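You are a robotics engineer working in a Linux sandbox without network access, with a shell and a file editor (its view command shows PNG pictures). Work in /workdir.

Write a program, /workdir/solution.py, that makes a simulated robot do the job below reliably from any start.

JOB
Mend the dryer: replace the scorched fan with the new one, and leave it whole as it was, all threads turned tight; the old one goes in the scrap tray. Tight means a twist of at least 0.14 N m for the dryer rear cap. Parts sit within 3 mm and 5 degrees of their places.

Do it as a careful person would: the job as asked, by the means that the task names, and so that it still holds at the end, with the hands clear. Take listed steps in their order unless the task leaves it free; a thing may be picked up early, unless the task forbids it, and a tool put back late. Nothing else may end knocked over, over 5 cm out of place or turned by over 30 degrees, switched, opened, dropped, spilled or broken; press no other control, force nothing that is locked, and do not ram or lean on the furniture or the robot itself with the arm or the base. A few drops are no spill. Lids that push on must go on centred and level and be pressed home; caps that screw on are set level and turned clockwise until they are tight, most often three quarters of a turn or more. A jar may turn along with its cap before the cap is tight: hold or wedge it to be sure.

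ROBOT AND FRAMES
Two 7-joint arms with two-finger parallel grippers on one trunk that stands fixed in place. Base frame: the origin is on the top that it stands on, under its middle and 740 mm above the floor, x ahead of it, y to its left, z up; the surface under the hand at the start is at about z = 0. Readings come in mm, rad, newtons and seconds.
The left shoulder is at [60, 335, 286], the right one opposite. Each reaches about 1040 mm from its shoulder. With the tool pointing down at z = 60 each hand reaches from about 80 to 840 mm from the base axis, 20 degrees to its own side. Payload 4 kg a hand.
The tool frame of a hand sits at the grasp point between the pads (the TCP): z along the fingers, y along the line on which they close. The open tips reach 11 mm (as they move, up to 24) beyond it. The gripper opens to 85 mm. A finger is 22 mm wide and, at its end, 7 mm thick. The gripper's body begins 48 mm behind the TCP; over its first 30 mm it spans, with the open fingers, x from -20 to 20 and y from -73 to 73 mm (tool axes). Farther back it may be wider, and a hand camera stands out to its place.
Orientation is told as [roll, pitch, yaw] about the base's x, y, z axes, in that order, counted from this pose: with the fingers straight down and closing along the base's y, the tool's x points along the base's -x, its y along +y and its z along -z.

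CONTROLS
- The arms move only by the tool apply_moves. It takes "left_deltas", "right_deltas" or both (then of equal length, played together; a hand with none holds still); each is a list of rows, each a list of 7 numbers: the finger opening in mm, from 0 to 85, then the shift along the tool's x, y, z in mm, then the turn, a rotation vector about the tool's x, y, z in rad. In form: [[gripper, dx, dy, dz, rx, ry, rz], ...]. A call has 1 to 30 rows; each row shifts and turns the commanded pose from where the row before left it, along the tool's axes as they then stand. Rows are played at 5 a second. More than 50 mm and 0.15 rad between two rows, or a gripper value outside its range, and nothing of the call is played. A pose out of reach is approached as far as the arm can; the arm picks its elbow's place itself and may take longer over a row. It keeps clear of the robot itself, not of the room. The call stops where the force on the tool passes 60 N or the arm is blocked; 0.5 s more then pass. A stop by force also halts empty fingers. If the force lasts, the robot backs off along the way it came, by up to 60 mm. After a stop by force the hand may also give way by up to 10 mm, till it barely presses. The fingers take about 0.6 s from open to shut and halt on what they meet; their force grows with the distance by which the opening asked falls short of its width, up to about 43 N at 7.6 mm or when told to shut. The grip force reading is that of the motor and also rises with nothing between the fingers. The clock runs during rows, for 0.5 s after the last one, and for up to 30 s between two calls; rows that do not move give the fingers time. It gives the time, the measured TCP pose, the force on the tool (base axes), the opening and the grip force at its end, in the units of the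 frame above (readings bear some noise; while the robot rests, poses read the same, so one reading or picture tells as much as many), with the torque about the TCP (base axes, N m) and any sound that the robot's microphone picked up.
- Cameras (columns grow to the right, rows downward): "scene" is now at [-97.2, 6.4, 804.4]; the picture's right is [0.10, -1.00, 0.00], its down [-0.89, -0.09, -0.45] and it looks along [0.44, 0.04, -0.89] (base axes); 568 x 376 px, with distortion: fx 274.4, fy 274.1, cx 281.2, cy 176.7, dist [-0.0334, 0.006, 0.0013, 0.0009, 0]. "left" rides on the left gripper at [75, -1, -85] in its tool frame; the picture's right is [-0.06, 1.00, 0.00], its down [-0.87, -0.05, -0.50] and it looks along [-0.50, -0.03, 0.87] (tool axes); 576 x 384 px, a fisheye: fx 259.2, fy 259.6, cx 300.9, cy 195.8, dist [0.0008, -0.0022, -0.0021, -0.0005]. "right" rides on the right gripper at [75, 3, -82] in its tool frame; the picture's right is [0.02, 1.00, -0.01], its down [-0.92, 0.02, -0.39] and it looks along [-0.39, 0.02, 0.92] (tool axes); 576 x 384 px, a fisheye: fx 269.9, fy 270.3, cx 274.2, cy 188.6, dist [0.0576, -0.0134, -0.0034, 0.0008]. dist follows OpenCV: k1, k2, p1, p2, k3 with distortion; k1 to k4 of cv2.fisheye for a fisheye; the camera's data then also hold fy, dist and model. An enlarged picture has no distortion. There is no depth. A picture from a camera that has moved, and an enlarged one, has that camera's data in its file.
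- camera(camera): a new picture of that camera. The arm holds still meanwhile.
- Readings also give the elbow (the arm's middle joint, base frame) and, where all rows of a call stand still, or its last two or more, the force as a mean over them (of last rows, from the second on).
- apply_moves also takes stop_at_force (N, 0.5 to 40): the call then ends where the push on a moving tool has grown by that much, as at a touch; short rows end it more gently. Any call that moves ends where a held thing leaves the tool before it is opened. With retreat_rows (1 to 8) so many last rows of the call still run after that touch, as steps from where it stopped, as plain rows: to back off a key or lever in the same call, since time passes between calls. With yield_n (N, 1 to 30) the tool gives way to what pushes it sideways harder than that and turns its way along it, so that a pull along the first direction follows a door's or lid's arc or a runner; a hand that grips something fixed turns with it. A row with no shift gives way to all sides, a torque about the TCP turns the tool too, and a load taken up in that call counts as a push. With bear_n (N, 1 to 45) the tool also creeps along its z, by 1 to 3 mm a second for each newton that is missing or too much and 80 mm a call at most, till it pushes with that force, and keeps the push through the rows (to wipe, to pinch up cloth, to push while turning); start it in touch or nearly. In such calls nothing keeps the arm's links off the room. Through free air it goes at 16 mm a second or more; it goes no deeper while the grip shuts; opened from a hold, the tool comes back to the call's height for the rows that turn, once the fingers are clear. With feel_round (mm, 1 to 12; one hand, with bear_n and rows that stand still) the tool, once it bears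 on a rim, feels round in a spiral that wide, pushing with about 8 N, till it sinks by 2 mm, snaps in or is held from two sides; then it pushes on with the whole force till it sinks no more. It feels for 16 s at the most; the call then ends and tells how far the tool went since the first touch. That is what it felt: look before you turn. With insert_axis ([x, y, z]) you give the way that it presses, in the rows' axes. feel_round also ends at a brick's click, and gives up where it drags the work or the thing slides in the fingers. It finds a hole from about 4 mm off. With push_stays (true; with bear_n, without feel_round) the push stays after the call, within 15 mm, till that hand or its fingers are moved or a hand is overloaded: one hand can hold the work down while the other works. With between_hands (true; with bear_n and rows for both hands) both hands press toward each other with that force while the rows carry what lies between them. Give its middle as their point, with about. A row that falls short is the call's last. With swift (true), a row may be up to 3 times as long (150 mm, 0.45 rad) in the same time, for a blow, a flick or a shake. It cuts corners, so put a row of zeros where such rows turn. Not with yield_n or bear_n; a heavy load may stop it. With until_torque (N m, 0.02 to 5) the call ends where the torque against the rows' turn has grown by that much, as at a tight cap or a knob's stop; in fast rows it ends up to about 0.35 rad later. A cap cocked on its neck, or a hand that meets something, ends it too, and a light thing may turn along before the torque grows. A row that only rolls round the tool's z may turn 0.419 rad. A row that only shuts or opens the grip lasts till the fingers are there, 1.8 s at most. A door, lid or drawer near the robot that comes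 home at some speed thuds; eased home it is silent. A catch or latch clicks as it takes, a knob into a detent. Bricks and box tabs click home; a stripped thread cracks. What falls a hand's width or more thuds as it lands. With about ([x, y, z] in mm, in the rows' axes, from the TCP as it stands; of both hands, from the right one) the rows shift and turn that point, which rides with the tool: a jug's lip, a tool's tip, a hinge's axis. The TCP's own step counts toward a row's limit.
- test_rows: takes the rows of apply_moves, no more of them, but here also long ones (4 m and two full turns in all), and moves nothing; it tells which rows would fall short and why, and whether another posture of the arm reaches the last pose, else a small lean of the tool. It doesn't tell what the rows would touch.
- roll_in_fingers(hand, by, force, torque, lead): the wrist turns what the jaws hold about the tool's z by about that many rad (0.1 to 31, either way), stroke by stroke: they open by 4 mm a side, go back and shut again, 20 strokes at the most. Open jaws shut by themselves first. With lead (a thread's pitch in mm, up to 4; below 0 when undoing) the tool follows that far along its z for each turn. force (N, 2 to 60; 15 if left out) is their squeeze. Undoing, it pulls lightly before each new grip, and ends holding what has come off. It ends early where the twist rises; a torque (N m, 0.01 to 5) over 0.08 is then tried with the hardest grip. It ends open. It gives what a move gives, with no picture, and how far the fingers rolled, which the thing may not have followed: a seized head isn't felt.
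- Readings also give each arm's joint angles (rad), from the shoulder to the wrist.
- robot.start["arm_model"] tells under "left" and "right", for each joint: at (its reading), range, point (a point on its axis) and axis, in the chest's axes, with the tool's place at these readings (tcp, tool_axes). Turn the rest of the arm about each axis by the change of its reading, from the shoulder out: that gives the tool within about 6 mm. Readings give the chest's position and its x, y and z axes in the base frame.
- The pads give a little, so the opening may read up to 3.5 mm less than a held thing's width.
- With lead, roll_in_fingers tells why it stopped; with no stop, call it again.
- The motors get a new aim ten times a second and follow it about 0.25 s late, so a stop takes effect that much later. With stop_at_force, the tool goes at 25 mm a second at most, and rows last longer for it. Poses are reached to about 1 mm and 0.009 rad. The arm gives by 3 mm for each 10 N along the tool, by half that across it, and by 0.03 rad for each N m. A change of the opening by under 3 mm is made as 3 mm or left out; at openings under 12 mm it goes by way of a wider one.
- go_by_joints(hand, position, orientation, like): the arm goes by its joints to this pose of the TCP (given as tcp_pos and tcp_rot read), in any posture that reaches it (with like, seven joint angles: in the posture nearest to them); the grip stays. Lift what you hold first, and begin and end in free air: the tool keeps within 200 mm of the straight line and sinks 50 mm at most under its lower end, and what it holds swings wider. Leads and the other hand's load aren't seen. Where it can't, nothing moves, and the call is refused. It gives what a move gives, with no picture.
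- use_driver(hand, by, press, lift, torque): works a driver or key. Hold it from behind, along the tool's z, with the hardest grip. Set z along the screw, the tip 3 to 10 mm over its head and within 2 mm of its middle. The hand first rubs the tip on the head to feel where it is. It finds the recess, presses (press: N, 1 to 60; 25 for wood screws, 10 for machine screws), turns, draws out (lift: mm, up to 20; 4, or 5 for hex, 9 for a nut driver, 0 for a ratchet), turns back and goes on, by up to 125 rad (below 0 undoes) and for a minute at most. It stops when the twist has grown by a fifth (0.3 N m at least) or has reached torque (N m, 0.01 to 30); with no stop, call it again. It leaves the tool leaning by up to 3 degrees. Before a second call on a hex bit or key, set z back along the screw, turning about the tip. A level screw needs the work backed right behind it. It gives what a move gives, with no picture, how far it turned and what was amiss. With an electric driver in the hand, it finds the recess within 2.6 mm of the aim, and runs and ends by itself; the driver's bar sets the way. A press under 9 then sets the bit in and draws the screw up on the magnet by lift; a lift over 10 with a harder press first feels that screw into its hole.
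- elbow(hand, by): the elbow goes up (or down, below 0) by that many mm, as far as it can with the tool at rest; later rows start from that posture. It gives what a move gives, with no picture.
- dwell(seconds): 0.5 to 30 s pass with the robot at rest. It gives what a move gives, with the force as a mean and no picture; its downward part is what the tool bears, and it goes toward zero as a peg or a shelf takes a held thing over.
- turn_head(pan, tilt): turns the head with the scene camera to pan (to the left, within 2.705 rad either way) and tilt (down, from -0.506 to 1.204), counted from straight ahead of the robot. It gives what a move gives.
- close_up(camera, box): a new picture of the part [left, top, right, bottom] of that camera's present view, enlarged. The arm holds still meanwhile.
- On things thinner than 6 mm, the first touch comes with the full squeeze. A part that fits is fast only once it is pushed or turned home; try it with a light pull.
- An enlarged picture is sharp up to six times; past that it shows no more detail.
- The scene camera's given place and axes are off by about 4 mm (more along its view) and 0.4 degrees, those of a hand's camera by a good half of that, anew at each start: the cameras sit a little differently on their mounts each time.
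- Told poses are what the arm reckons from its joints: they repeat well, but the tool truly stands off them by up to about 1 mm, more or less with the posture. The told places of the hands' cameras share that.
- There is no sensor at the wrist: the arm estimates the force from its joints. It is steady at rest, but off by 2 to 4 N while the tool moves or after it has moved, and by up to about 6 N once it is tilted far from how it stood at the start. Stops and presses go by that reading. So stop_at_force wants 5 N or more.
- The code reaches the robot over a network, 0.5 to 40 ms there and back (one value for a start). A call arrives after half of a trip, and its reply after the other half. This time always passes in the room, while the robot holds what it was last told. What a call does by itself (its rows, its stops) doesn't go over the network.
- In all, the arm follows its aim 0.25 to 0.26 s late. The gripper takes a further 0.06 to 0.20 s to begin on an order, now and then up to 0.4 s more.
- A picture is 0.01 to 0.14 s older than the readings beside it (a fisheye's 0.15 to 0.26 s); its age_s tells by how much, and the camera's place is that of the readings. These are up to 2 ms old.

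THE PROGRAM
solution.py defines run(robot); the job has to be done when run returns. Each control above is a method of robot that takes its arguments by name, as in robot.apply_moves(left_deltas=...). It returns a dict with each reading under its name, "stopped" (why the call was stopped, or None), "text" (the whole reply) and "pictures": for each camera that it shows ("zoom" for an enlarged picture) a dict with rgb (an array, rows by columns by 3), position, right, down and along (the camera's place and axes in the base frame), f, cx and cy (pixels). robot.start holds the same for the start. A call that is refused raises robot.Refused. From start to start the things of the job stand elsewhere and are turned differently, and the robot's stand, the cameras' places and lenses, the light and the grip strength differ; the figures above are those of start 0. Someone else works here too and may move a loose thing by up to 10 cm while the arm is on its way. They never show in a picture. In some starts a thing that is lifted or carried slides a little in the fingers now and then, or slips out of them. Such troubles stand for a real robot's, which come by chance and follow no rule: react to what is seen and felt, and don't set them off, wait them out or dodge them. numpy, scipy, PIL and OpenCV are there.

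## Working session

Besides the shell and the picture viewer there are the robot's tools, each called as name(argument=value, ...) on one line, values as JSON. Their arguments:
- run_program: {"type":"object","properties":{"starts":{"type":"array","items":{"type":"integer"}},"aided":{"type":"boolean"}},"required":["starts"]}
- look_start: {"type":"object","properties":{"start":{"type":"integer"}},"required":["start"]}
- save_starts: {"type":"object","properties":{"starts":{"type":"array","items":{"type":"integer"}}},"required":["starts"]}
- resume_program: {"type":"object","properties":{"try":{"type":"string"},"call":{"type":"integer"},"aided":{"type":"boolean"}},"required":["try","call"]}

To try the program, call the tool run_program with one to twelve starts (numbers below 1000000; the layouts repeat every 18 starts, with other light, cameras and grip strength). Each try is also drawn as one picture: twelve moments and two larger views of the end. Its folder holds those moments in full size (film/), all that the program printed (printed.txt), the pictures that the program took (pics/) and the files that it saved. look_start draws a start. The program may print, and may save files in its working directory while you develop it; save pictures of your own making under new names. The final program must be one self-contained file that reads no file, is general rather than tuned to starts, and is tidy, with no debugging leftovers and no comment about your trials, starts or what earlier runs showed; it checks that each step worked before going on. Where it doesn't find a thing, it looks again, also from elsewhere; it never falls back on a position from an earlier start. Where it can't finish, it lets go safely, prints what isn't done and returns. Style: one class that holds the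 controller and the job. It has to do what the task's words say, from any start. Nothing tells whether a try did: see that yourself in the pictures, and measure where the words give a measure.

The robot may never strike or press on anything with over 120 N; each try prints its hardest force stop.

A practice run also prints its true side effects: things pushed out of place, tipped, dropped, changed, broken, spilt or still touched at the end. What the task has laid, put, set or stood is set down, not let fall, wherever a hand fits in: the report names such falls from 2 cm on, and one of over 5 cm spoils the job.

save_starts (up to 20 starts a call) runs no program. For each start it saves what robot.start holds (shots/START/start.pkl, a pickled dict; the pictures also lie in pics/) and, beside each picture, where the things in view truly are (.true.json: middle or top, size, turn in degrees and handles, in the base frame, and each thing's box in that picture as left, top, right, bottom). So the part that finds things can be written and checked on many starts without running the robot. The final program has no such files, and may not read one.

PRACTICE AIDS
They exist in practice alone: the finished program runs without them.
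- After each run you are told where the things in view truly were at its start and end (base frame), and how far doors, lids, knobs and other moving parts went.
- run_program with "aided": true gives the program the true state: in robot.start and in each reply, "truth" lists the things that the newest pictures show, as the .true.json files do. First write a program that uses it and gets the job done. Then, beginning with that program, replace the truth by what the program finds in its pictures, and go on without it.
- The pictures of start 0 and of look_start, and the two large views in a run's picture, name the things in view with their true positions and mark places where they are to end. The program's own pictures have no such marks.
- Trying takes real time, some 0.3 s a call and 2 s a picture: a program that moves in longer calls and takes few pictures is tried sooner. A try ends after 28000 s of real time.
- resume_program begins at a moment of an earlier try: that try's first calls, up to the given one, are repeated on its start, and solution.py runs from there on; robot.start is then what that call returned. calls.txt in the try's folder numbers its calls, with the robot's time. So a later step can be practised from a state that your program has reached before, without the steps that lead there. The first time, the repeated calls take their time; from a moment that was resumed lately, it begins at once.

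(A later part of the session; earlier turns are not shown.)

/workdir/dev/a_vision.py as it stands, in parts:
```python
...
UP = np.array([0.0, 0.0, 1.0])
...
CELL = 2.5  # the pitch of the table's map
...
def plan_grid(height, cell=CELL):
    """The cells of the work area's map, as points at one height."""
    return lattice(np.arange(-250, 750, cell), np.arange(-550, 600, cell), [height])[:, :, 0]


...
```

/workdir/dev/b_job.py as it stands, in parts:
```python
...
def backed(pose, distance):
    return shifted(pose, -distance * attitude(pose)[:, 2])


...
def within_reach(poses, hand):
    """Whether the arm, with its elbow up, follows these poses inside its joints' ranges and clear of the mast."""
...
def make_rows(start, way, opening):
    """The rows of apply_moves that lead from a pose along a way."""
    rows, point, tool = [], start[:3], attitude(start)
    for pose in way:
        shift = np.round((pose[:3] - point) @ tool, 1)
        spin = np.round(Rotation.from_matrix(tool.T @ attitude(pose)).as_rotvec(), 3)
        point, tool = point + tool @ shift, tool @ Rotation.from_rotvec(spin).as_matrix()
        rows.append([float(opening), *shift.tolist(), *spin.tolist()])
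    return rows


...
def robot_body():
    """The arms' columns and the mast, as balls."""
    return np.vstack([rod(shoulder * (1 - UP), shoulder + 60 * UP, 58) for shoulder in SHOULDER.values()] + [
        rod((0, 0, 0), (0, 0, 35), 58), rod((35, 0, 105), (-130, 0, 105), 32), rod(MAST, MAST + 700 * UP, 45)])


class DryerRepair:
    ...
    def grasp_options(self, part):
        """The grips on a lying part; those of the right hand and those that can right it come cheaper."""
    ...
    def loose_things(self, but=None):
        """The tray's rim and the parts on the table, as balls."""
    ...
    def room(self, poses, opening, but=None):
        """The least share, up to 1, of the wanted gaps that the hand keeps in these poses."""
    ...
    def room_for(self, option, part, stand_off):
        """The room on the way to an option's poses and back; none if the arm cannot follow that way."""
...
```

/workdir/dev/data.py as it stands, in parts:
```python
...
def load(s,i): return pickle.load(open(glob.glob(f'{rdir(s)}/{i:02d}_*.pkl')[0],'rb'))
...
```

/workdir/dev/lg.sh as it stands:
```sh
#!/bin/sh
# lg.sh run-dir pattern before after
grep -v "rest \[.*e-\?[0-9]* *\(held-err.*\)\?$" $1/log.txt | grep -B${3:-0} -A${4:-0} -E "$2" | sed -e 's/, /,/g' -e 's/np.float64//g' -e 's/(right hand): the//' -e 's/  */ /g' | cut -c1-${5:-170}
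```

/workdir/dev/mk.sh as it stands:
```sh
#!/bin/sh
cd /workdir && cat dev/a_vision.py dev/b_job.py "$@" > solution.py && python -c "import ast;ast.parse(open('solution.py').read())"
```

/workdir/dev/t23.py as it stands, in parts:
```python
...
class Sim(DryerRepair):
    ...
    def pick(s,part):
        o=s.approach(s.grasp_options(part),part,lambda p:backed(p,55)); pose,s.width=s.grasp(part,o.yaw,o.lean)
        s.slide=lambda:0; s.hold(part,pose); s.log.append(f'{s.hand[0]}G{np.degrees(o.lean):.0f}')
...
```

run_program(starts=[102,107,15], aided=true)

```text
start 102: the program ran to its end; ended at 675 s after 449 calls; force stops 0; side effects: none; picture: runs/040_start102/film.png
truly, at the start (base frame, mm): new fan middle [137.0, -53.0, 4.0], turned -143.0 degrees; dryer rear cap middle [167.0, 136.0, 168.0], turned -85.0 degrees; scrap tray top [148.0, -172.0, -3.0], turned -85.0 degrees; dryer repair leaflet middle [344.0, 407.0, 121.0], turned -99.0 degrees; comb nozzle box middle [472.0, -266.0, 48.0], turned -57.0 degrees
truly, at the end (base frame, mm): dryer rear cap middle [167.0, 136.0, 168.0], turned -81.0 degrees; scorched fan middle [146.0, -174.0, 7.0], turned -120.0 degrees; scrap tray top [148.0, -172.0, -3.0], turned -85.0 degrees; scrap tray middle [148.0, -172.0, 7.0], turned -85.0 degrees; comb nozzle box middle [472.0, -266.0, 48.0], turned -57.0 degrees
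The dryer is mended.

start 107: the program ran to its end; ended at 572 s after 376 calls; force stops 0; side effects: none; picture: runs/040_start107/film.png
truly, at the start (base frame, mm): new fan middle [271.0, 199.0, 7.0], turned 27.0 degrees; dryer rear cap middle [191.0, 93.0, 159.0], turned -77.0 degrees; scrap tray top [191.0, -235.0, 2.0], turned -88.0 degrees; dryer repair leaflet middle [292.0, 481.0, 126.0], turned -68.0 degrees; comb nozzle box middle [542.0, -280.0, 33.0], turned -146.0 degrees
truly, at the end (base frame, mm): new fan middle [191.0, 93.0, 160.0], turned 5.0 degrees; dryer rear cap middle [191.0, 93.0, 159.0], turned 39.0 degrees; scorched fan middle [187.0, -241.0, 11.0], turned -114.0 degrees; scrap tray top [191.0, -235.0, 2.0], turned -88.0 degrees; scrap tray middle [191.0, -235.0, 12.0], turned -88.0 degrees; comb nozzle box middle [542.0, -280.0, 33.0], turned -146.0 degrees
The dryer is mended.

start 15: the program ran to its end; ended at 529 s after 358 calls; force stops 0; side effects: none; picture: runs/040_start15/film.png
truly, at the start (base frame, mm): new fan middle [252.0, 133.0, 7.0], turned -63.0 degrees; dryer rear cap middle [205.0, 9.0, 166.0], turned 163.0 degrees; scrap tray top [6.0, -192.0, 1.0], turned -113.0 degrees; dryer repair leaflet middle [505.0, 93.0, 120.0], turned -119.0 degrees; comb nozzle box middle [215.0, -485.0, 44.0], turned -166.0 degrees
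truly, at the end (base frame, mm): new fan middle [205.0, 9.0, 165.0], turned -62.0 degrees; dryer rear cap middle [205.0, 9.0, 165.0], turned 17.0 degrees; scorched fan middle [4.0, -193.0, 11.0], turned -34.0 degrees; scrap tray top [6.0, -192.0, 1.0], turned -113.0 degrees; scrap tray middle [6.0, -192.0, 11.0], turned -113.0 degrees; comb nozzle box middle [215.0, -485.0, 44.0], turned -166.0 degrees
The dryer is mended.
```

```bash
cd /workdir && cat runs/037_start102/printed.txt; dev/lg.sh runs/040_start102 "< appr|TROUBLE|swing|SHORT" 0 0 150 | head -50; cat dev/t23.py
```

```text
Trying to find the dryer and the tray: the arm fell short of where it was sent.
Trying to find the dryer and the tray: the arm fell short of where it was sent.
Trying to press on the new fan: the fingers missed the new fan.
Trying to press on the new fan: the arm fell short of where it was sent.
Trying to press on the new fan: the arm fell short of where it was sent.
Trying to press on the new fan: there is no room for the hand with the new fan.
Trying to press on the new fan: there is no room for the hand with the new fan.
Trying to press on the new fan: there is no room for the hand with the new fan.
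Trying to press on the new fan: there is no room for the hand with the new fan.
Trying to press on the new fan: there is no room for the hand with the new fan.
Trying to press on the new fan: there is no room for the hand with the new fan.
Not done: press on the new fan; put back the filter; screw the cap on tight; make sure that the scorched fan is still in the tray.
 2 L:get_ready/change_to/swing/raise_elbow [367.2,276.8,380.3] F [0.2,0.2,0.6] Tz 0.18 g 85.2 0.1 q [-1.2,0.2,-1.5,1.6,0.2,1.5,2.8] e71 {'hand': 'left
 4 L:get_ready/change_to/swing [257.0,296.7,420.4] F [-0.1,-0.2,1.2] Tz 0.05 g 85.2 0.1 q [-1.7,0.4,-2.4,1.7,0.3,1.8,2.4] e170 
 11 L:get_ready/change_to/swing [257.0,296.2,420.1] F [-0.1,0.2,0.2] Tz 0.09 g 85.2 0.1 q [0.2,-0.3,-0.0,1.7,0.0,1.7,0.0] e4 {'hand': 'left','position
 18 L:get_ready/change_to/swing [-40.9,502.6,419.5] F [0.4,0.9,1.1] Tz -0.02 g 85.2 0.1 q [-2.1,-0.3,-0.0,1.7,-0.0,1.7,0.0] e2 {'hand': 'left','positi
 20 L:get_ready/change_to/swing [-182.4,744.4,419.5] F [0.3,0.4,1.5] Tz 0.08 g 85.2 0.1 q [-2.1,0.4,0.1,1.0,-0.0,1.8,0.0] e-2 {'hand': 'left','positio
 22 get_ready/change_to/swing [216.6,-205.9,419.6] F [-1.0,1.0,0.6] Tz -0.12 g 85.2 0.1 q [0.6,-0.3,-0.0,1.7,-0.0,1.7,2.5] e3 
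 30 get_ready/change_to/swing [216.5,-205.7,419.9] F [-0.8,0.2,-0.6] Tz -0.04 g 85.2 0.1 q [0.7,-0.3,0.0,1.7,-0.0,1.7,0.0] e-6 {'hand': 'right','posit
 31 get_ready/change_to/swing [225.0,-216.7,420.0] F [-0.2,0.3,-0.4] Tz 0.07 g 85.2 0.2 q [0.6,-0.3,0.0,1.7,-0.0,1.7,0.0] e-5 {'hand': 'right','positi
 33 get_ready/change_to/swing [332.6,-143.8,419.7] F [0.3,0.9,-0.7] Tz -0.02 g 85.2 0.1 q [0.7,0.0,0.1,1.5,-0.0,1.7,0.0] e-3 {'hand': 'right','positio
--
 < approach ('right',[371.0,22.9,69.8,-2.29,0.0,-0.0],'room',1.0) 0.4s
--
 < approach ('right',[359.8,-90.4,64.5,-2.47,-0.0,0.0],'room',1.0) 0.4s
--
 < approach ('right',[155.9,-164.5,78.5,-2.37,-0.24,0.25],'room',1.0) 0.1s
--
 352 pick/approach/change_to/swing [146.3,-150.1,420.5] F [-0.4,0.6,-0.1] Tz 0.01 g 85.2 0.0 q [1.2,-0.3,0.1,1.7,0.0,1.7,-0.0] e-14 
 353 fetch/pick/approach/change_to/swing [146.7,-149.4,420.4] F [-0.2,0.5,-0.1] Tz -0.04 g 85.2 0.0 q [1.1,-0.3,0.0,1.7,0.0,1.7,0.0] e-8 {'hand': 'rig
 356 fetch/pick/approach/change_to/swing [259.9,-330.2,419.9] F [-0.6,0.4,-0.8] Tz 0.04 g 85.2 0.0 q [-0.0,-0.3,0.0,1.7,-0.0,1.7,0.0] e-6 {'hand': 'ri
 357 fetch/pick/approach/change_to/swing [260.2,-330.1,419.8] F [-0.6,0.5,-0.8] Tz 0.04 g 85.2 0.1 q [0.0,-0.3,0.0,1.7,0.0,1.7,0.0] e-5 {'hand': 'righ
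 360 L:pick/approach/change_to/swing [-41.2,501.8,420.0] F [-0.2,1.3,0.8] Tz 0.08 g 85.2 0.1 q [-2.0,-0.3,0.1,1.7,0.0,1.7,-0.0] e15 
 361 L:fetch/pick/approach/change_to/swing [-41.2,502.3,419.8] F [0.0,1.3,0.7] Tz 0.07 g 85.2 0.1 q [-2.1,-0.3,-0.0,1.7,-0.0,1.7,0.0] e1 {'hand': 'lef
 368 L:fetch/pick/approach/change_to/swing [224.6,216.6,420.0] F [1.4,1.2,1.5] Tz 0.09 g 85.2 0.1 q [0.6,-0.3,-0.0,1.7,0.0,1.7,0.0] e3 {'hand': 'left'
 370 L:fetch/pick/approach/change_to/swing [332.4,143.4,420.2] F [-1.1,0.8,2.1] Tz 0.08 g 85.2 0.0 q [0.7,0.0,0.1,1.5,-0.0,1.6,0.0] e3 {'hand': 'left'
--
 < approach ('left',[129.0,-73.0,83.0,-5.1,0.32,-0.13],'room',(0.59)) 1.0s
--
 < approach ('left',[297.8,-172.4,71.3,-3.07,-0.02,0.35],'room',1.0) 0.4s
--
 428 L:locate/lookouts/change_to/swing [164.7,160.3,419.0] F [-0.6,0.3,1.6] Tz 0.1 g 85.2 0.1 q [1.0,-0.3,0.0,1.7,0.0,1.7,-1.1] e8 
 432 L:pick/locate/lookouts/change_to/swing [164.7,159.8,420.3] F [-0.3,0.2,1.0] Tz 0.12 g 85.2 0.2 q [1.1,-0.3,0.0,1.7,0.0,1.7,-0.0] e9 {'hand': 'lef
 441 L:pick/locate/lookouts/change_to/swing [-41.1,502.4,420.3] F [-0.2,1.2,2.1] Tz 0.13 g 85.2 0.1 q [-2.1,-0.3,-0.0,1.7,-0.0,1.7,0.0] e3 {'hand': 'l
 444 L:pick/locate/lookouts/change_to/swing [-182.1,744.6,419.1] F [-0.4,-0.7,1.4] Tz 0.06 g 85.2 0.1 q [-2.1,0.4,0.1,1.0,-0.0,1.8,0.0] e-3 {'hand': '
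 444 locate/lookouts/change_to/swing [260.1,-330.1,419.8] F [-0.5,0.7,-0.8] Tz 0.04 g 85.2 0.0 q [0.0,-0.3,0.0,1.7,0.0,1.7,0.0] e-5 
 445 pick/locate/lookouts/change_to/swing [260.2,-330.1,419.8] F [-0.5,0.7,-0.8] Tz 0.03 g 85.2 0.0 q [0.0,-0.3,0.0,1.7,0.0,1.7,0.0] e-5 {'hand': 'rig
 447 pick/locate/lookouts/change_to/swing [225.2,-217.2,419.4] F [0.4,-0.6,-1.0] Tz -0.02 g 85.2 0.1 q [0.6,-0.3,-0.0,1.7,0.0,1.7,0.0] e-3 {'hand': 'r
 449 pick/locate/lookouts/change_to/swing [333.1,-143.6,419.6] F [-0.5,-0.3,1.1] Tz -0.1 g 85.2 0.1 q [0.7,0.0,0.1,1.5,-0.0,1.6,0.0] e-3 {'hand': 'rig
--
 < approach ('right',[296.1,-173.3,84.4,-2.55,-0.0,0.0],'room',1.0) 0.1s
--
 < approach ('right',[360.6,-90.3,78.5,-2.4,0.0,-0.0],'room',1.0) 0.1s
--
 < approach ('right',[369.4,21.2,78.4,-2.25,-0.0,0.0],'room',1.0) 0.1s
"""offline righting simulation"""
import sys,glob,pickle,re,os
sys.path.insert(0,'/workdir')
from solution import *
import solution as S
from multiprocessing import Pool
class Sim(DryerRepair):
    def __init__(s,m):
        s.hand='right'; s.table=-4; s.parts=s.cap,s.filter,s.old_fan,s.new_fan=make_parts(1); s.tried=[]
        s.__dict__.update(m); s.high=s.dryer[2]+75; s.held=None; s.log=[]
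        s.obstacles=np.vstack([robot_body(),s.obstacles[np.isin(s.obstacles[:,3],(5,38))]])
    def change_to(s,h): s.hand=h
    def route(s,g): return [g]
    def can_follow(s,p): return True
    def move(s,*a,**k): return False
    def raise_elbow(s): pass
    def grip(s,o): pass
    def read(s,n): return s.width
    def pick(s,part):
        o=s.approach(s.grasp_options(part),part,lambda p:backed(p,55)); pose,s.width=s.grasp(part,o.yaw,o.lean)
        s.slide=lambda:0; s.hold(part,pose); s.log.append(f'{s.hand[0]}G{np.degrees(o.lean):.0f}')
    def set_down(s,spots,r):
        h=s.held; p=h.part; o=s.approach(s.placing_options(spots),p,lambda q:shifted(q,40*UP)); pose=o.poses[0]; T=attitude(pose)
        ax=T@h.axis; c=pose[:3]+T@h.top-ax*p.height/2; t=np.degrees(np.arccos(np.clip(ax[2],-1,1)))
        n=(0 if t<72 else 149 if t<165 else 180) if p.is_fan else (0 if t<48 else 90 if t<125 else 180)
        ax=np.sin(np.radians(n))*unit(ax*(1-UP))+np.cos(np.radians(n))*UP
        top=c+ax*p.height/2; top[2]=s.table+drop(p,ax); p.place=SimpleNamespace(top=top,axis=ax); p.on_dryer=False; s.held=None
        s.log.append(f'P{np.degrees(pose[4:]@[-np.sin(pose[3]),np.cos(pose[3])]):.0f}>{t:.0f}')
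def one(a):
    f,seed=a; s=Sim(pickle.load(open(f,'rb'))); rng=np.random.default_rng(seed)
    for p in (s.cap,s.filter):
        s.width=2*p.radius; s.held=SimpleNamespace(part=p,top=np.array([0,0,-5.]),axis=-UP); s.park()
    p=s.parts[[3,3,3,0,1][seed%5]]; s.log=[]; s.tried=[]
    g=plan_grid(s.table); ok=ndimage.distance_transform_edt(s.free)*CELL>p.radius+3
    ok&=np.linalg.norm((g-s.dryer+[-40,100,0])[...,:2],axis=2)<220
    for x,y,_,r in s.loose_things(p): ok&=np.hypot(g[...,0]-x,g[...,1]-y)>r+p.radius
    c=g[ok][rng.integers(ok.sum())]; t=np.pi if seed%3==0 else p.fallen; ax=np.sin(t)*level(np.array(rng.uniform(0,6.28)))+np.cos(t)*UP
    p.place=SimpleNamespace(top=c+drop(p,ax)*UP,axis=ax); p.on_dryer=False; n=99
    try:
        for i in range(10):
            s.pick(p); s.park()
            if p.place.axis[2]>.99: n=i+1; break
    except RuntimeError as e: s.log.append('NOROOM')
    return f[9:-8],p.name,round(np.degrees(t)),n,c[:2].round().tolist(),' '.join(s.log)
if __name__=='__main__':
    maps={}
    for f in sorted(glob.glob('runs/02[3-9]_*/map.pkl')+glob.glob('runs/03*/map.pkl')): maps[int(re.search(r'start(\d+)',f)[1])%18]=f
    R=Pool(2).map(one,[(f,5*k+i) for k,f in sorted(maps.items()) for i in range(5)],1)
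    for key in (('new fan',149),('new fan',180),('cap',90),('filter',90),('cap',180),('filter',180)): print(key,sorted(r[3] for r in R if r[1:3]==key))
    for r in R:
        if r[3]>4: print(*r[:5],r[5][:130])
```

View /workdir/runs/037_start102/film.png

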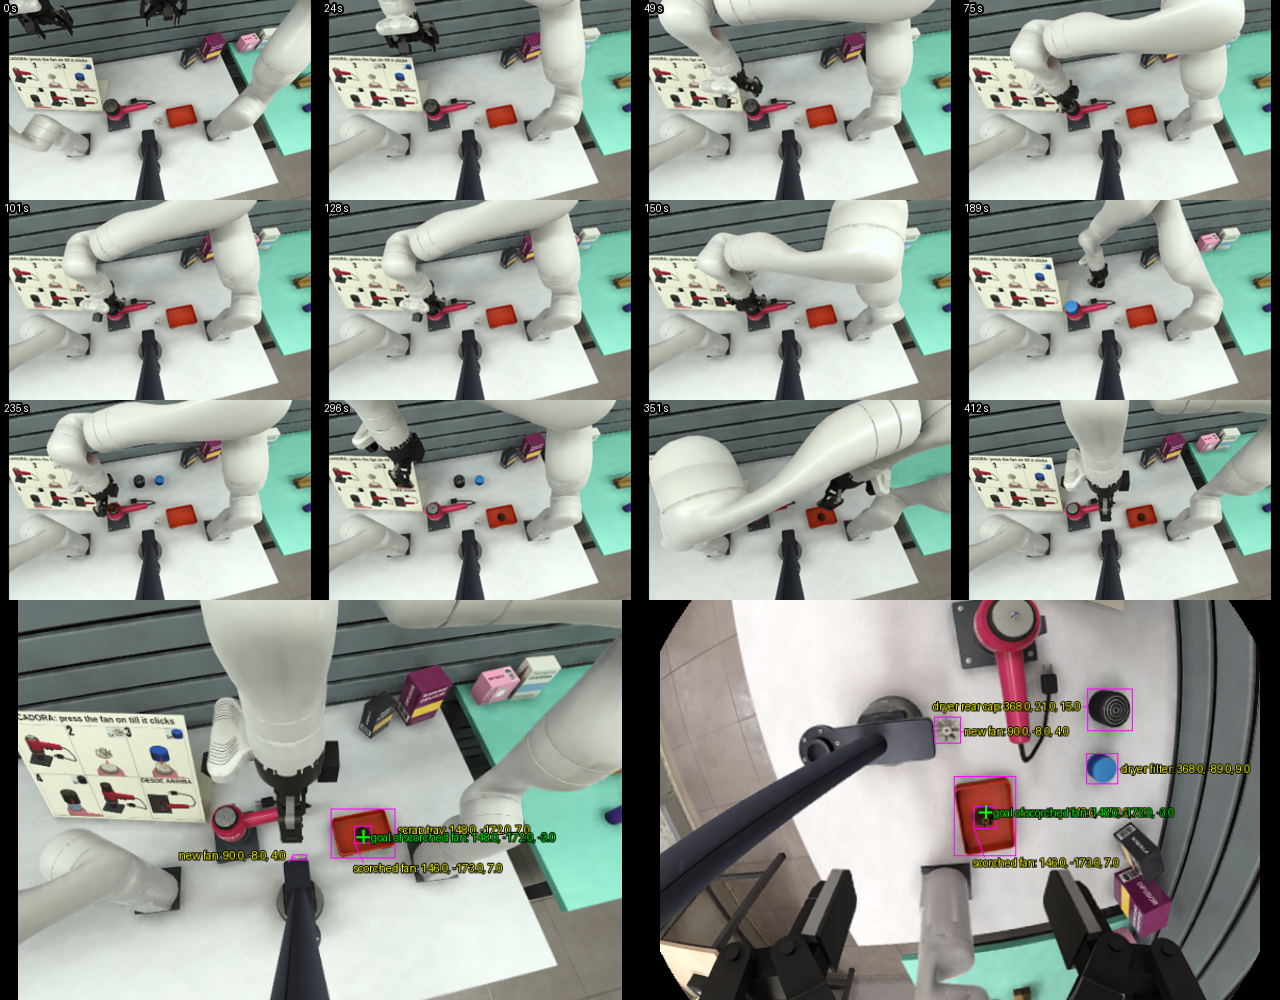

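```bash
cd /workdir && awk '$2>300' runs/037_start102/calls.txt | tr '\n' ';' | sed 's/apply_moves/am/g'; cat > dev/p21.py <<'EOF'

def run(robot):
    print(robot.start['text'])
EOF
dev/mk.sh dev/p21.py
```

```text
220 300.1 s am;221 300.1 s close_up;222 300.9 s test_rows;223 303.1 s am;224 303.8 s am;225 303.8 s camera;226 304.6 s am;227 304.7 s close_up;228 308.1 s am;229 313.4 s am;230 319.4 s am;231 319.4 s test_rows;232 323.4 s am;233 325.1 s am;234 333.0 s am;235 333.7 s am;236 333.8 s close_up;237 335.8 s am;238 338.1 s am;239 339.6 s am;240 340.9 s am;241 343.3 s am;242 344.9 s am;243 347.3 s am;244 349.0 s am;245 350.7 s am;246 357.2 s am;247 359.8 s am;248 360.7 s am;249 362.2 s am;250 363.1 s am;251 366.0 s am;252 366.0 s test_rows;253 369.3 s am;254 370.1 s am;255 370.1 s camera;256 370.9 s am;257 370.9 s close_up;258 372.4 s am;259 372.4 s close_up;260 374.5 s am;261 374.5 s close_up;262 376.0 s am;263 376.0 s close_up;264 377.4 s am;265 377.5 s close_up;266 378.2 s test_rows;267 380.1 s am;268 380.8 s am;269 380.9 s camera;270 381.7 s am;271 381.7 s close_up;272 383.1 s am;273 383.1 s close_up;274 385.5 s test_rows;275 387.6 s am;276 388.4 s am;277 388.4 s camera;278 389.2 s am;279 389.2 s close_up;280 391.6 s test_rows;281 392.3 s am;282 393.1 s am;283 393.1 s camera;284 393.9 s am;285 393.9 s close_up;286 396.4 s test_rows;287 397.1 s am;288 397.9 s am;289 397.9 s camera;290 398.7 s am;291 398.7 s close_up;292 401.2 s test_rows;293 401.9 s am;294 402.6 s am;295 402.7 s camera;296 403.5 s am;297 403.5 s close_up;298 406.0 s test_rows;299 406.7 s am;300 407.4 s am;301 407.4 s camera;302 408.3 s am;303 408.3 s close_up;304 412.0 s am;
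```

```bash
cd /workdir && dev/mk.sh && cat > dev/t29.py <<'EOF'
import sys; sys.path.insert(0,'/workdir/dev')
from t23 import *
s=Sim(pickle.load(open('runs/040_start102/map.pkl','rb')))
p=s.new_fan; p.place=SimpleNamespace(top=np.array([90,-8,14.]),axis=UP)
R=[]
allobs=s.obstacles; nb=len(robot_body())
for o in s.grasp_options(p):
    if within_reach(o.poses,o.hand):
        s.obstacles=allobs
        r=s.room(o.poses,o.opening,p); rf=s.room_for(o,p,lambda q:backed(q,55))
        s.obstacles=allobs[:nb]; r1=s.room(o.poses,o.opening,p)
        s.obstacles=allobs[nb:]; r2=s.room(o.poses,o.opening,p)
        R.append((round(r,2),round(rf,2),round(r1,2),round(r2,2),o.hand,round(np.degrees(o.yaw)),round(np.degrees(o.lean))))
R.sort(reverse=True)
for r in R[:20]: print(*r)
near=allobs[nb:][np.linalg.norm(allobs[nb:,:2]-[90,-8],axis=1)<130]
print(near.round().astype(int).tolist())
EOF
python dev/t29.py; ls runs/037_start102/pics | tail -3
```

```text
0.0 0 0.0 0.21 left -249 -40
-0.03 0 0.35 -0.03 left -241 -40
-0.07 -0.2 0.27 -0.07 left -223 -20
-0.1 -0.2 0.17 -0.1 left -232 -40
-0.11 -0.2 0.1 -0.11 left -223 -40
-0.14 -0.2 0.69 -0.14 left -223 -30
-0.15 -0.2 0.34 -0.15 right -215 -20
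-0.15 -0.2 0.34 -0.15 left -215 -20
-0.19 -0.2 0.04 -0.19 left -241 -30
-0.2 -0.2 0.98 -0.2 left -215 -30
-0.2 -0.2 0.44 -0.2 right -189 -20
-0.2 -0.2 0.44 -0.2 left -189 -20
-0.2 -0.2 0.43 -0.2 right -180 -20
-0.2 -0.2 0.43 -0.2 left -180 -20
-0.2 -0.2 0.42 -0.2 right -198 -20
-0.2 -0.2 0.42 -0.2 left -198 -20
-0.2 -0.2 0.39 -0.2 right -172 -20
-0.2 -0.2 0.39 -0.2 right -206 -20
-0.2 -0.2 0.39 -0.2 left -172 -20
-0.2 -0.2 0.39 -0.2 left -206 -20
[[-28, -46, 42, 5], [-31, -42, 43, 5], [-30, -34, 52, 5], [-29, -39, 61, 5], [-31, -29, 104, 5], [-30, -14, 219, 5], [-31, -14, 230, 5], [-36, -14, 244, 5], [-38, -15, 252, 5], [-29, -11, 223, 5], [-32, -11, 231, 5], [-37, -10, 246, 5], [-38, -8, 253, 5], [-34, 11, 173, 5], [-30, 14, 221, 5], [-35, 14, 237, 5], [-35, 14, 242, 5], [-30, 28, 45, 5], [-32, 18, 65, 5], [-31, 20, 223, 5], [-29, 22, 233, 5], [-24, -43, 40, 5], [-18, -49, 46, 5], [-28, -38, 41, 5], [-26, -28, 50, 5], [-28, -40, 60, 5], [-20, -29, 105, 5], [-28, -28, 51, 5], [-15, -17, 110, 5], [-14, -4, 155, 5], [-16, 0, 177, 5], [-20, 0, 192, 5], [-23, -2, 197, 5], [-28, -12, 217, 5], [-24, 13, 63, 5], [-28, 7, 170, 5], [-19, 10, 194, 5], [-20, 8, 196, 5], [-22, 3, 214, 5], [-18, 5, 230, 5], [-21, 7, 243, 5], [-23, 7, 259, 5], [-20, 28, 52, 5], [-25, 24, 57, 5], [-22, 23, 95, 5], [-21, 26, 104, 5], [-14, 16, 118, 5], [-27, 39, 38, 5], [-15, 40, 44, 5], [-25, 34, 91, 5], [-22, 33, 104, 5], [-16, 55, 43, 5], [-7, -47, 42, 5], [-13, -47, 44, 5], [-8, -14, 109, 5], [-5, -14, 120, 5], [-7, -14, 135, 5], [-1, -1, 108, 5], [-2, 0, 121, 5], [-8, -4, 127, 5], [-10, -3, 140, 5], [-11, 0, 162, 5], [-13, -7, 169, 5], [-13, -9, 182, 5], [-4, 14, 101, 5], [-1, 1, 119, 5], [-3, 3, 131, 5], [-6, 3, 145, 5], [-9, 3, 158, 5], [-11, 4, 170, 5], [-8, 7, 192, 5], [-8, 7, 198, 5], [-12, 5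, 211, 5], [-14, 4, 226, 5], [-2, 28, 55, 5], [-12, 22, 64, 5], [-6, 26, 71, 5], [-6, 21, 97, 5], [-13, 23, 101, 5], [-13, 21, 114, 5], [-14, 39, 43, 5], [-7, 29, 58, 5], [0, 30, 78, 5], [-10, 43, 39, 5], [-4, 47, 47, 5], [-3, 57, 38, 5], [1, -1, 107, 5], [2, 13, 98, 5], [6, 4, 112, 5], [5, 8, 140, 5], [2, 7, 153, 5], [0, 7, 166, 5], [3, 26, 89, 5], [8, 23, 99, 5], [12, 41, 42, 5], [10, 41, 42, 5], [8, 40, 56, 5], [1, 29, 77, 5], [9, 48, 40, 5], [0, 46, 45, 5], [18, -1, 109, 5], [16, 7, 105, 5], [27, 28, 97, 5], [18, 26, 103, 5], [15, 42, 40, 5], [19, 39, 51, 5], [27, 33, 83, 5], [23, 33, 86, 5], [21, 30, 99, 5], [15, 45, 38, 5], [21, 48, 46, 5], [40, 14, 42, 5], [32, 14, 46, 5], [40, 20, 39, 5], [40, 28, 47, 5], [28, 28, 97, 5], [28, 23, 99, 5], [31, 41, 45, 5], [29, 36, 92, 5], [34, 31, 102, 5], [29, 42, 45, 5], [46, 13, 40, 5], [44, 15, 40, 5], [42, 28, 46, 5], [43, 25, 101, 5], [43, 33, 96, 5], [43, 29, 99, 5], [69, -17, 100, 5], [68, -2, 96, 5], [68, -6, 99, 5], [69, 11, 98, 5], [69, 10, 99, 5], [65, 19, 98, 5], [67, 28, 98, 5], [71, -14, 100, 5], [79, 0, 91, 5], [71, -12, 100, 5], [74, 13, 95, 5], [71, 4, 102, 5], [74, 14, 94, 5], [70, 21, 101, 5], [154, 65, 117, 5], [153, 71, 116, 5], [150, 91, 107, 5], [152, 86, 113, 5], [162, -4, 120, 5], [162, 1, 116, 5], [159, 23, 116, 5], [159, 31, 113, 5], [155, 56, 113, 5], [162, 55, 127, 5], [155, 57, 113, 5], [157, 58, 126, 5], [168, 75, 126, 5], [168, 76, 126, 5], [155, 87, 112, 5], [155, 88, 112, 5], [156, 102, 133, 5], [155, 105, 141, 5], [179, -32, 111, 5], [179, -33, 119, 5], [179, -28, 112, 5], [174, -15, 118, 5], [168, -12, 113, 5], [175, -3, 126, 5], [172, 5, 118, 5], [176, 1, 127, 5], [171, 15, 120, 5], [175, 15, 126, 5], [169, 30, 119, 5], [173, 33, 126, 5], [172, 42, 124, 5], [171, 48, 126, 5], [170, 57, 124, 5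], [170, 62, 126, 5], [169, 71, 124, 5], [173, 75, 126, 5], [171, 84, 125, 5], [171, 88, 126, 5], [190, -45, 95, 5], [186, -42, 106, 5], [194, -41, 96, 5], [183, -39, 106, 5], [184, -30, 112, 5], [194, -27, 111, 5], [183, -25, 113, 5], [182, -9, 121, 5], [184, -2, 128, 5], [189, 1, 119, 5], [186, 22, 119, 5], [184, 42, 119, 5], [193, 52, 111, 5], [184, 53, 117, 5], [192, 65, 111, 5], [183, 69, 114, 5], [183, 70, 113, 5], [210, -43, 39, 5], [206, -43, 50, 5], [204, -52, 67, 5], [199, -50, 79, 5], [196, -48, 84, 5], [209, -42, 50, 5], [205, -37, 58, 5], [201, -42, 73, 5], [197, -38, 97, 5], [198, -32, 103, 5], [197, -6, 119, 5], [196, 7, 121, 5], [196, 22, 116, 5], [210, -54, 55, 5], [213, -42, 42, 5], [215, -41, 49, 5]]
340_right.png
342_zoom.json
342_zoom.png
```

```bash
cd /workdir && cat dev/nat.py | head -30; ls shots/0 shots/0/pics; head -c 600 shots/0/pics/*scene*.true.json
```

```text
import glob,re,sys
for d in sorted(glob.glob(sys.argv[1])):
    try: L=open(d+'/log.txt').read().split('\n')
    except FileNotFoundError: continue
    t0=None
    for i,l in enumerate(L):
        if 'TROUBLE' in l and 'slipped' in l and not any('DROPPED' in x for x in L[i-3:i]):
            j=i-1
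            while not ('clamp' in L[j]): j-=1
            m=re.match(r' *(\d+) (\S+) (\[.*?\])',L[i-1]); m0=re.match(r' *(\d+) (\S+) (\[.*?\])',L[j])
            print(d[5:],l.split('the ')[1][:8],'t',m[1],'held for',int(m[1])-int(m0[1]),m[2][-28:],m[3],re.findall(r'STOP row \d+',L[i-1]))
shots/0:
pics
start.pkl

shots/0/pics:
000_left.json
000_left.png
000_left.true.json
000_right.json
000_right.png
000_right.true.json
000_scene.json
000_scene.png
000_scene.true.json
{"time_s": 0.0, "things": [{"name": "new fan", "centre": [89.0, 195.0, 10.0], "size": [40.0, 40.0, 19.0], "yaw": 41.0, "tilt": 0, "foot_top_z": [0.0, 19.0], "box": [216, 230, 230, 244]}, {"name": "dryer rear cap", "centre": [190.0, 160.0, 169.0], "size": [57.0, 57.0, 42.0], "yaw": -154.0, "tilt": 0, "foot_top_z": [148.0, 190.0], "box": [220, 170, 245, 197]}, {"name": "scrap tray", "top": [96.0, -143.0, 4.0], "size": [134.0, 87.0], "yaw": -101.0}, {"name": "dryer repair leaflet", "centre": [406.0, 378.0, 131.0], "size": [415.0, 190.0, 262.0], "yaw": -89.0, "tilt": 0, "foot_top_z": [0.0, 262.0],
```

```bash
cd /workdir && cat > dev/t30.py <<'EOF'
import sys,json; sys.path.insert(0,'/workdir/dev')
from t23 import *
def fan0(k):
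    for f in glob.glob(f'shots/{k}/pics/*.true.json')+glob.glob(f'shots/{k+18}/pics/*.true.json'):
        for t in json.load(open(f))['things']:
            if t['name']=='new fan': return np.array(t['centre'])
def one(a):
    k,f=a; s=Sim(pickle.load(open(f,'rb'))); p=s.new_fan; c0=fan0(k); out=[]
    if c0 is None: return k,[]
    g=plan_grid(s.table); d=np.linalg.norm((g-c0)[...,:2],axis=2)
    ok=(ndimage.distance_transform_edt(s.free)*CELL>p.radius)&(d>40)&(d<100)
    for x,y,_,r in s.loose_things(p): ok&=np.hypot(g[...,0]-x,g[...,1]-y)>r+p.radius
    rng=np.random.default_rng(k)
    for c in g[ok][rng.integers(ok.sum(),size=20)]:
        p.place=SimpleNamespace(top=c+p.height*UP,axis=UP); s.tried=[]; s.held=None; s.log=[]
        try: s.pick(p); out.append((s.log[0],c[:2].round().tolist()))
        except RuntimeError: out.append(('NO',c[:2].round().tolist()))
    return k,out
if __name__=='__main__':
    maps={}
    for f in sorted(glob.glob('runs/02[3-9]_*/map.pkl')+glob.glob('runs/0[34]*/map.pkl')): maps[int(re.search(r'start(\d+)',f)[1])%18]=f
    R=Pool(2).map(one,sorted(maps.items()),1)
    for k,o in R: print(k,len(o),'left',sum(a[0]=='l' for a,_ in o),'NO',[c for a,c in o if a=='NO'])
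EOF
time python dev/t30.py
```

```text
0 20 left 0 NO [[100.0, 255.0], [110.0, 252.0], [120.0, 232.0]]
1 20 left 0 NO []
2 20 left 0 NO []
3 20 left 0 NO []
4 20 left 0 NO []
5 20 left 0 NO []
6 20 left 0 NO []
7 20 left 0 NO []
8 20 left 0 NO []
9 20 left 0 NO []
10 20 left 0 NO []
11 20 left 5 NO []
12 20 left 9 NO [[108.0, 38.0], [142.0, -2.0], [105.0, 30.0], [98.0, 2.0], [142.0, 10.0], [115.0, -10.0], [112.0, 32.0], [135.0, 45.0], [132.0, 15.0]]
13 20 left 0 NO []
14 20 left 0 NO []
15 20 left 0 NO []
16 20 left 0 NO []
17 20 left 0 NO []
real	0m44.854s
user	1m25.207s
sys	0m0.255s
```

```bash
cd /workdir && cat > dev/t31.py <<'EOF'
import pickle,re,glob,numpy as np
from scipy.spatial.transform import Rotation as R
M=pickle.load(open('shots/0/start.pkl','rb'))['arm_model']
def fk(h,q):
    m=M[h]; P=np.array(m['point']+[m['tcp']],float); A=np.array(m['axis']+[np.array(m['tool_axes'])[2].tolist()],float)
    for i in range(7):
        r=R.from_rotvec(A[i]*(q[i]-m['at'][i])); P[i+1:]=r.apply(P[i+1:]-P[i])+P[i]; A[i+1:]=r.apply(A[i+1:])
    return P[-1]+[0,0,286],P[3]+[0,0,286]
for f in sorted(glob.glob('runs/040*/log.txt')):
    L=[l for l in open(f) if ' q [' in l]
    for a,b in zip(L,L[1:]):
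        if 'get_ready' in b and 'position' in b and 'position' not in a:
            h='left' if 'L:' in b else 'right'; qa,qb=[np.array(eval(re.search(r' q (\[.*?\])',x)[1])) for x in (a,b)]
            T=np.array([fk(h,q) for q in np.linspace(qa,qb,21)])
            print(f[5:17],h,qa,'dev',np.abs(T[:,0]-T[0,0]).max(0).round(),'elbow',T[:,1].min(0).round(),T[:,1].max(0).round())
EOF
python dev/t31.py; dev/mk.sh; awk 'length>120' solution.py | wc -l
```

```text
040_start102 left [-1.7  0.4 -2.4  1.7  0.3  1.8  2.4] dev [18. 28. 52.] elbow [-61. 321. 675.] [ 80. 486. 707.]
040_start102 right [ 0.6 -0.3 -0.   1.7 -0.   1.7  2.5] dev [12. 16.  0.] elbow [ -40. -414.  688.] [ -32. -405.  688.]
040_start107 left [-1.8  0.4 -2.4  1.7  0.3  1.8  2.6] dev [22. 14. 52.] elbow [-64. 311. 675.] [ 72. 482. 707.]
040_start107 right [ 0.6 -0.3 -0.   1.7 -0.   1.7  2.5] dev [12. 16.  0.] elbow [ -40. -414.  688.] [ -32. -405.  688.]
040_start15/ left [ 0.4 -0.3 -0.2  1.7 -0.   1.7  2.6] dev [5. 5. 2.] elbow [-54. 384. 688.] [-40. 405. 688.]
040_start15/ right [ 1.4 -0.5  0.6  1.7  0.3  1.8  2.4] dev [17. 13.  8.] elbow [ -64. -527.  657.] [  33. -360.  688.]
0
```

run_program(starts=[112,113,114,115,116,117,118,119,120,121,122,123])

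```text
start 112: the program ran to its end; ended at 635 s after 411 calls; force stops 0; side effects: none; picture: runs/041_start112/film.png
truly, at the start (base frame, mm): new fan middle [197.0, 270.0, 10.0], turned 51.0 degrees; dryer rear cap middle [148.0, 99.0, 179.0], turned -176.0 degrees; scrap tray top [66.0, -180.0, 3.0], turned -90.0 degrees; dryer repair leaflet middle [396.0, 392.0, 136.0], turned -104.0 degrees; comb nozzle box middle [358.0, -338.0, 53.0], turned -131.0 degrees
truly, at the end (base frame, mm): new fan middle [148.0, 99.0, 178.0], turned 104.0 degrees; dryer rear cap middle [148.0, 99.0, 177.0], turned -39.0 degrees; scorched fan middle [54.0, -206.0, 14.0], turned -152.0 degrees; scrap tray top [66.0, -180.0, 3.0], turned -90.0 degrees; scrap tray middle [66.0, -180.0, 13.0], turned -90.0 degrees
Trying to screw the cap on tight: the cap has slid in the fingers.
The dryer is mended.

start 113: the program ran to its end; ended at 667 s after 439 calls; force stops 0; side effects: none; picture: runs/041_start113/film.png
truly, at the start (base frame, mm): new fan middle [209.0, 254.0, 8.0], turned -76.0 degrees; dryer rear cap middle [286.0, 139.0, 162.0], turned -52.0 degrees; scrap tray top [195.0, -137.0, 2.0], turned -87.0 degrees; scrap tray middle [195.0, -137.0, 12.0], turned -87.0 degrees
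truly, at the end (base frame, mm): new fan middle [286.0, 139.0, 160.0], turned -91.0 degrees; dryer rear cap middle [286.0, 139.0, 159.0], turned 46.0 degrees; scorched fan middle [197.0, -135.0, 11.0], turned -126.0 degrees; scrap tray top [195.0, -137.0, 2.0], turned -87.0 degrees; scrap tray middle [195.0, -137.0, 12.0], turned -87.0 degrees; comb nozzle box middle [440.0, -361.0, 45.0], turned -157.0 degrees
Trying to put back the filter: the filter has slid in the fingers.
Trying to put back the filter: the filter has slid in the fingers.
The dryer is mended.

start 114: the program ran to its end; ended at 604 s after 392 calls; force stops 0; side effects: none; picture: runs/041_start114/film.png
truly, at the start (base frame, mm): new fan middle [413.0, 197.0, 3.0], turned 104.0 degrees; dryer rear cap middle [308.0, 96.0, 167.0], turned -126.0 degrees; scrap tray top [82.0, -127.0, -3.0], turned -127.0 degrees
truly, at the end (base frame, mm): new fan middle [308.0, 96.0, 168.0], turned 104.0 degrees; dryer rear cap middle [308.0, 96.0, 167.0], turned 16.0 degrees; scorched fan middle [66.0, -151.0, 7.0], turned -137.0 degrees; scrap tray top [82.0, -127.0, -3.0], turned -127.0 degrees; scrap tray middle [82.0, -127.0, 7.0], turned -127.0 degrees; comb nozzle box middle [321.0, -379.0, 45.0], turned -107.0 degrees; diffuser nozzle box middle [177.0, -515.0, 59.0], turned -165.0 degrees
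The dryer is mended.

start 115: the program ran to its end; ended at 584 s after 402 calls; force stops 0; side effects: none; picture: runs/041_start115/film.png
truly, at the start (base frame, mm): new fan middle [139.0, 197.0, 3.0], turned 61.0 degrees; dryer rear cap middle [186.0, 91.0, 163.0], turned -83.0 degrees; scrap tray top [161.0, -222.0, -3.0], turned -76.0 degrees; dryer repair leaflet middle [348.0, 302.0, 120.0], turned -89.0 degrees
truly, at the end (base frame, mm): new fan middle [186.0, 91.0, 164.0], turned 92.0 degrees; dryer rear cap middle [186.0, 91.0, 163.0], turned -47.0 degrees; scorched fan middle [154.0, -227.0, 7.0], turned -126.0 degrees; scrap tray top [161.0, -222.0, -3.0], turned -76.0 degrees; scrap tray middle [161.0, -222.0, 7.0], turned -76.0 degrees; comb nozzle box middle [515.0, -314.0, 30.0], turned 46.0 degrees
Trying to press on the new fan: the new fan is no longer there.
The dryer is mended.

start 116: the program ran to its end; ended at 361 s after 244 calls; force stops 0; side effects: none; picture: runs/041_start116/film.png
truly, at the start (base frame, mm): new fan middle [176.0, 302.0, 8.0], turned -58.0 degrees; dryer rear cap middle [206.0, 140.0, 182.0], turned -96.0 degrees; scrap tray top [123.0, -158.0, 2.0], turned -95.0 degrees; dryer repair leaflet middle [458.0, 303.0, 141.0], turned -103.0 degrees
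truly, at the end (base frame, mm): dryer filter middle [364.0, -45.0, 14.0], turned -126.0 degrees; new fan middle [176.0, 302.0, 8.0], turned -58.0 degrees; dryer rear cap middle [362.0, -158.0, 21.0], turned -67.0 degrees; scorched fan middle [148.0, -72.0, 8.0], turned -85.0 degrees; scrap tray top [123.0, -158.0, 2.0], turned -95.0 degrees; scrap tray middle [123.0, -158.0, 11.0], turned -95.0 degrees; comb nozzle box middle [419.0, -307.0, 24.0], turned -124.0 degrees; diffuser nozzle box middle [455.0, -474.0, 72.0], turned -94.0 degrees
Trying to put the scorched fan in the tray: the old fan slipped out of the fingers.
Trying to put the scorched fan in the tray: the old fan is no longer there.
Trying to put the scorched fan in the tray: the arm fell short of where it was sent.
Trying to put the scorched fan in the tray: the arm fell short of where it was sent.
Trying to put the scorched fan in the tray: the arm fell short of where it was sent.
Trying to put the scorched fan in the tray: the arm fell short of where it was sent.
Trying to put the scorched fan in the tray: the arm fell short of where it was sent.
Trying to put the scorched fan in the tray: the arm fell short of where it was sent.
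Trying to put the scorched fan in the tray: the arm fell short of where it was sent.
Trying to lift the hand clear: the arm fell short of where it was sent.
Trying to lift the hand clear: the arm fell short of where it was sent.
Trying to lift the hand clear: the arm fell short of where it was sent.
Trying to lift the hand clear: the arm fell short of where it was sent.
Trying to lift the hand clear: the arm fell short of where it was sent.
Trying to lift the hand clear: the arm fell short of where it was sent.
Trying to lift the hand clear: the arm fell short of where it was sent.
Trying to lift the hand clear: the arm fell short of where it was sent.
Trying to lift the hand clear: the arm fell short of where it was sent.
Not done: put the scorched fan in the tray; press on the new fan; put back the filter; screw the cap on tight; make sure that the scorched fan is still in the tray.

start 117: the program ran to its end; ended at 563 s after 369 calls; force stops 0; side effects: none; picture: runs/041_start117/film.png
truly, at the start (base frame, mm): new fan middle [358.0, 101.0, 9.0], turned 80.0 degrees; dryer rear cap middle [269.0, 27.0, 172.0], turned -123.0 degrees; scrap tray top [34.0, -183.0, 3.0], turned -124.0 degrees; dryer repair leaflet middle [550.0, 69.0, 130.0], turned -125.0 degrees
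truly, at the end (base frame, mm): new fan middle [269.0, 27.0, 173.0], turned 139.0 degrees; dryer rear cap middle [269.0, 27.0, 172.0], turned -47.0 degrees; scorched fan middle [47.0, -187.0, 13.0], turned -15.0 degrees; scrap tray top [33.0, -184.0, 3.0], turned -124.0 degrees; scrap tray middle [33.0, -184.0, 13.0], turned -124.0 degrees; comb nozzle box middle [288.0, -460.0, 53.0], turned -137.0 degrees
The dryer is mended.

start 118: the program ran to its end; ended at 664 s after 448 calls; force stops 0; side effects: none; picture: runs/041_start118/film.png
truly, at the start (base frame, mm): new fan middle [154.0, 109.0, 2.0], turned -133.0 degrees; dryer rear cap middle [204.0, 205.0, 158.0], turned -82.0 degrees; scrap tray top [188.0, -84.0, -4.0], turned -79.0 degrees; dryer repair leaflet middle [285.0, 555.0, 130.0], turned -92.0 degrees; comb nozzle box middle [541.0, -142.0, 45.0], turned -101.0 degrees; scrap tray middle [188.0, -84.0, 6.0], turned -79.0 degrees
truly, at the end (base frame, mm): dryer rear cap middle [204.0, 205.0, 158.0], turned -13.0 degrees; scorched fan middle [188.0, -82.0, 6.0], turned -61.0 degrees; scrap tray top [188.0, -84.0, -4.0], turned -79.0 degrees; scrap tray middle [188.0, -84.0, 6.0], turned -79.0 degrees; comb nozzle box middle [541.0, -142.0, 45.0], turned -101.0 degrees
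The dryer is mended.

start 119: the program ran to its end; ended at 591 s after 391 calls; force stops 0; side effects: none; picture: runs/041_start119/film.png
truly, at the start (base frame, mm): new fan middle [222.0, 340.0, 1.0], turned 43.0 degrees; dryer rear cap middle [283.0, 235.0, 174.0], turned 101.0 degrees; scrap tray top [274.0, -81.0, -5.0], turned -78.0 degrees; scrap tray middle [274.0, -81.0, 5.0], turned -78.0 degrees
truly, at the end (base frame, mm): new fan middle [283.0, 235.0, 174.0], turned 42.0 degrees; dryer rear cap middle [283.0, 235.0, 173.0], turned -39.0 degrees; scorched fan middle [275.0, -81.0, 5.0], turned -103.0 degrees; scrap tray top [274.0, -81.0, -5.0], turned -78.0 degrees; scrap tray middle [274.0, -81.0, 5.0], turned -78.0 degrees; comb nozzle box middle [620.0, -168.0, 16.0], turned -64.0 degrees
Trying to put back the filter: the filter has slid in the fingers.
The dryer is mended.

start 120: the program ran to its end; ended at 723 s after 488 calls; force stops 0; side effects: none; picture: runs/041_start120/film.png
truly, at the start (base frame, mm): new fan middle [137.0, -53.0, 4.0], turned -143.0 degrees; dryer rear cap middle [167.0, 136.0, 168.0], turned -85.0 degrees; scrap tray top [148.0, -172.0, -3.0], turned -85.0 degrees; dryer repair leaflet middle [344.0, 407.0, 121.0], turned -99.0 degrees
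truly, at the end (base frame, mm): new fan middle [167.0, 136.0, 169.0], turned 15.0 degrees; dryer rear cap middle [167.0, 136.0, 168.0], turned -75.0 degrees; scorched fan middle [146.0, -175.0, 7.0], turned -134.0 degrees; scrap tray top [148.0, -172.0, -3.0], turned -85.0 degrees; scrap tray middle [148.0, -172.0, 7.0], turned -85.0 degrees; comb nozzle box middle [472.0, -266.0, 48.0], turned -57.0 degrees
Trying to put back the filter: the filter is no longer there.
The dryer is mended.

start 121: the program ran to its end; ended at 636 s after 438 calls; force stops 0; side effects: none; picture: runs/041_start121/film.png
truly, at the start (base frame, mm): new fan middle [218.0, 108.0, 3.0], turned 32.0 degrees; dryer rear cap middle [312.0, 146.0, 164.0], turned 46.0 degrees; scrap tray top [222.0, -160.0, -3.0], turned -107.0 degrees
truly, at the end (base frame, mm): new fan middle [312.0, 146.0, 164.0], turned -42.0 degrees; dryer rear cap middle [312.0, 146.0, 164.0], turned 55.0 degrees; scorched fan middle [221.0, -160.0, 7.0], turned -109.0 degrees; scrap tray top [222.0, -160.0, -3.0], turned -107.0 degrees; scrap tray middle [222.0, -160.0, 6.0], turned -107.0 degrees
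The dryer is mended.

start 122: the program ran to its end; ended at 614 s after 425 calls; force stops 0; side effects: none; picture: runs/041_start122/film.png
truly, at the start (base frame, mm): new fan middle [357.0, 135.0, 7.0], turned -119.0 degrees; dryer rear cap middle [259.0, 26.0, 181.0], turned -129.0 degrees; scrap tray top [30.0, -180.0, 0.0], turned -118.0 degrees; dryer repair leaflet middle [618.0, 111.0, 131.0], turned -125.0 degrees
truly, at the end (base frame, mm): new fan middle [259.0, 26.0, 181.0], turned -117.0 degrees; dryer rear cap middle [259.0, 26.0, 181.0], turned -98.0 degrees; scorched fan middle [34.0, -180.0, 11.0], turned 0.0 degrees; scrap tray top [30.0, -180.0, 0.0], turned -118.0 degrees; scrap tray middle [30.0, -180.0, 10.0], turned -118.0 degrees; comb nozzle box middle [221.0, -459.0, 49.0], turned -92.0 degrees
Trying to put back the filter: the filter is no longer there.
The dryer is mended.

start 123: the program ran to its end; ended at 535 s after 360 calls; force stops 0; side effects: none; picture: runs/041_start123/film.png
truly, at the start (base frame, mm): new fan middle [252.0, 133.0, 7.0], turned -63.0 degrees; dryer rear cap middle [205.0, 9.0, 166.0], turned 163.0 degrees; scrap tray top [6.0, -192.0, 1.0], turned -113.0 degrees; dryer repair leaflet middle [505.0, 93.0, 120.0], turned -119.0 degrees
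truly, at the end (base frame, mm): new fan middle [205.0, 9.0, 165.0], turned -64.0 degrees; dryer rear cap middle [205.0, 9.0, 165.0], turned 22.0 degrees; scorched fan middle [14.0, -173.0, 11.0], turned -19.0 degrees; scrap tray top [6.0, -192.0, 1.0], turned -113.0 degrees; scrap tray middle [6.0, -192.0, 11.0], turned -113.0 degrees; comb nozzle box middle [215.0, -485.0, 44.0], turned -166.0 degrees
The dryer is mended.
```

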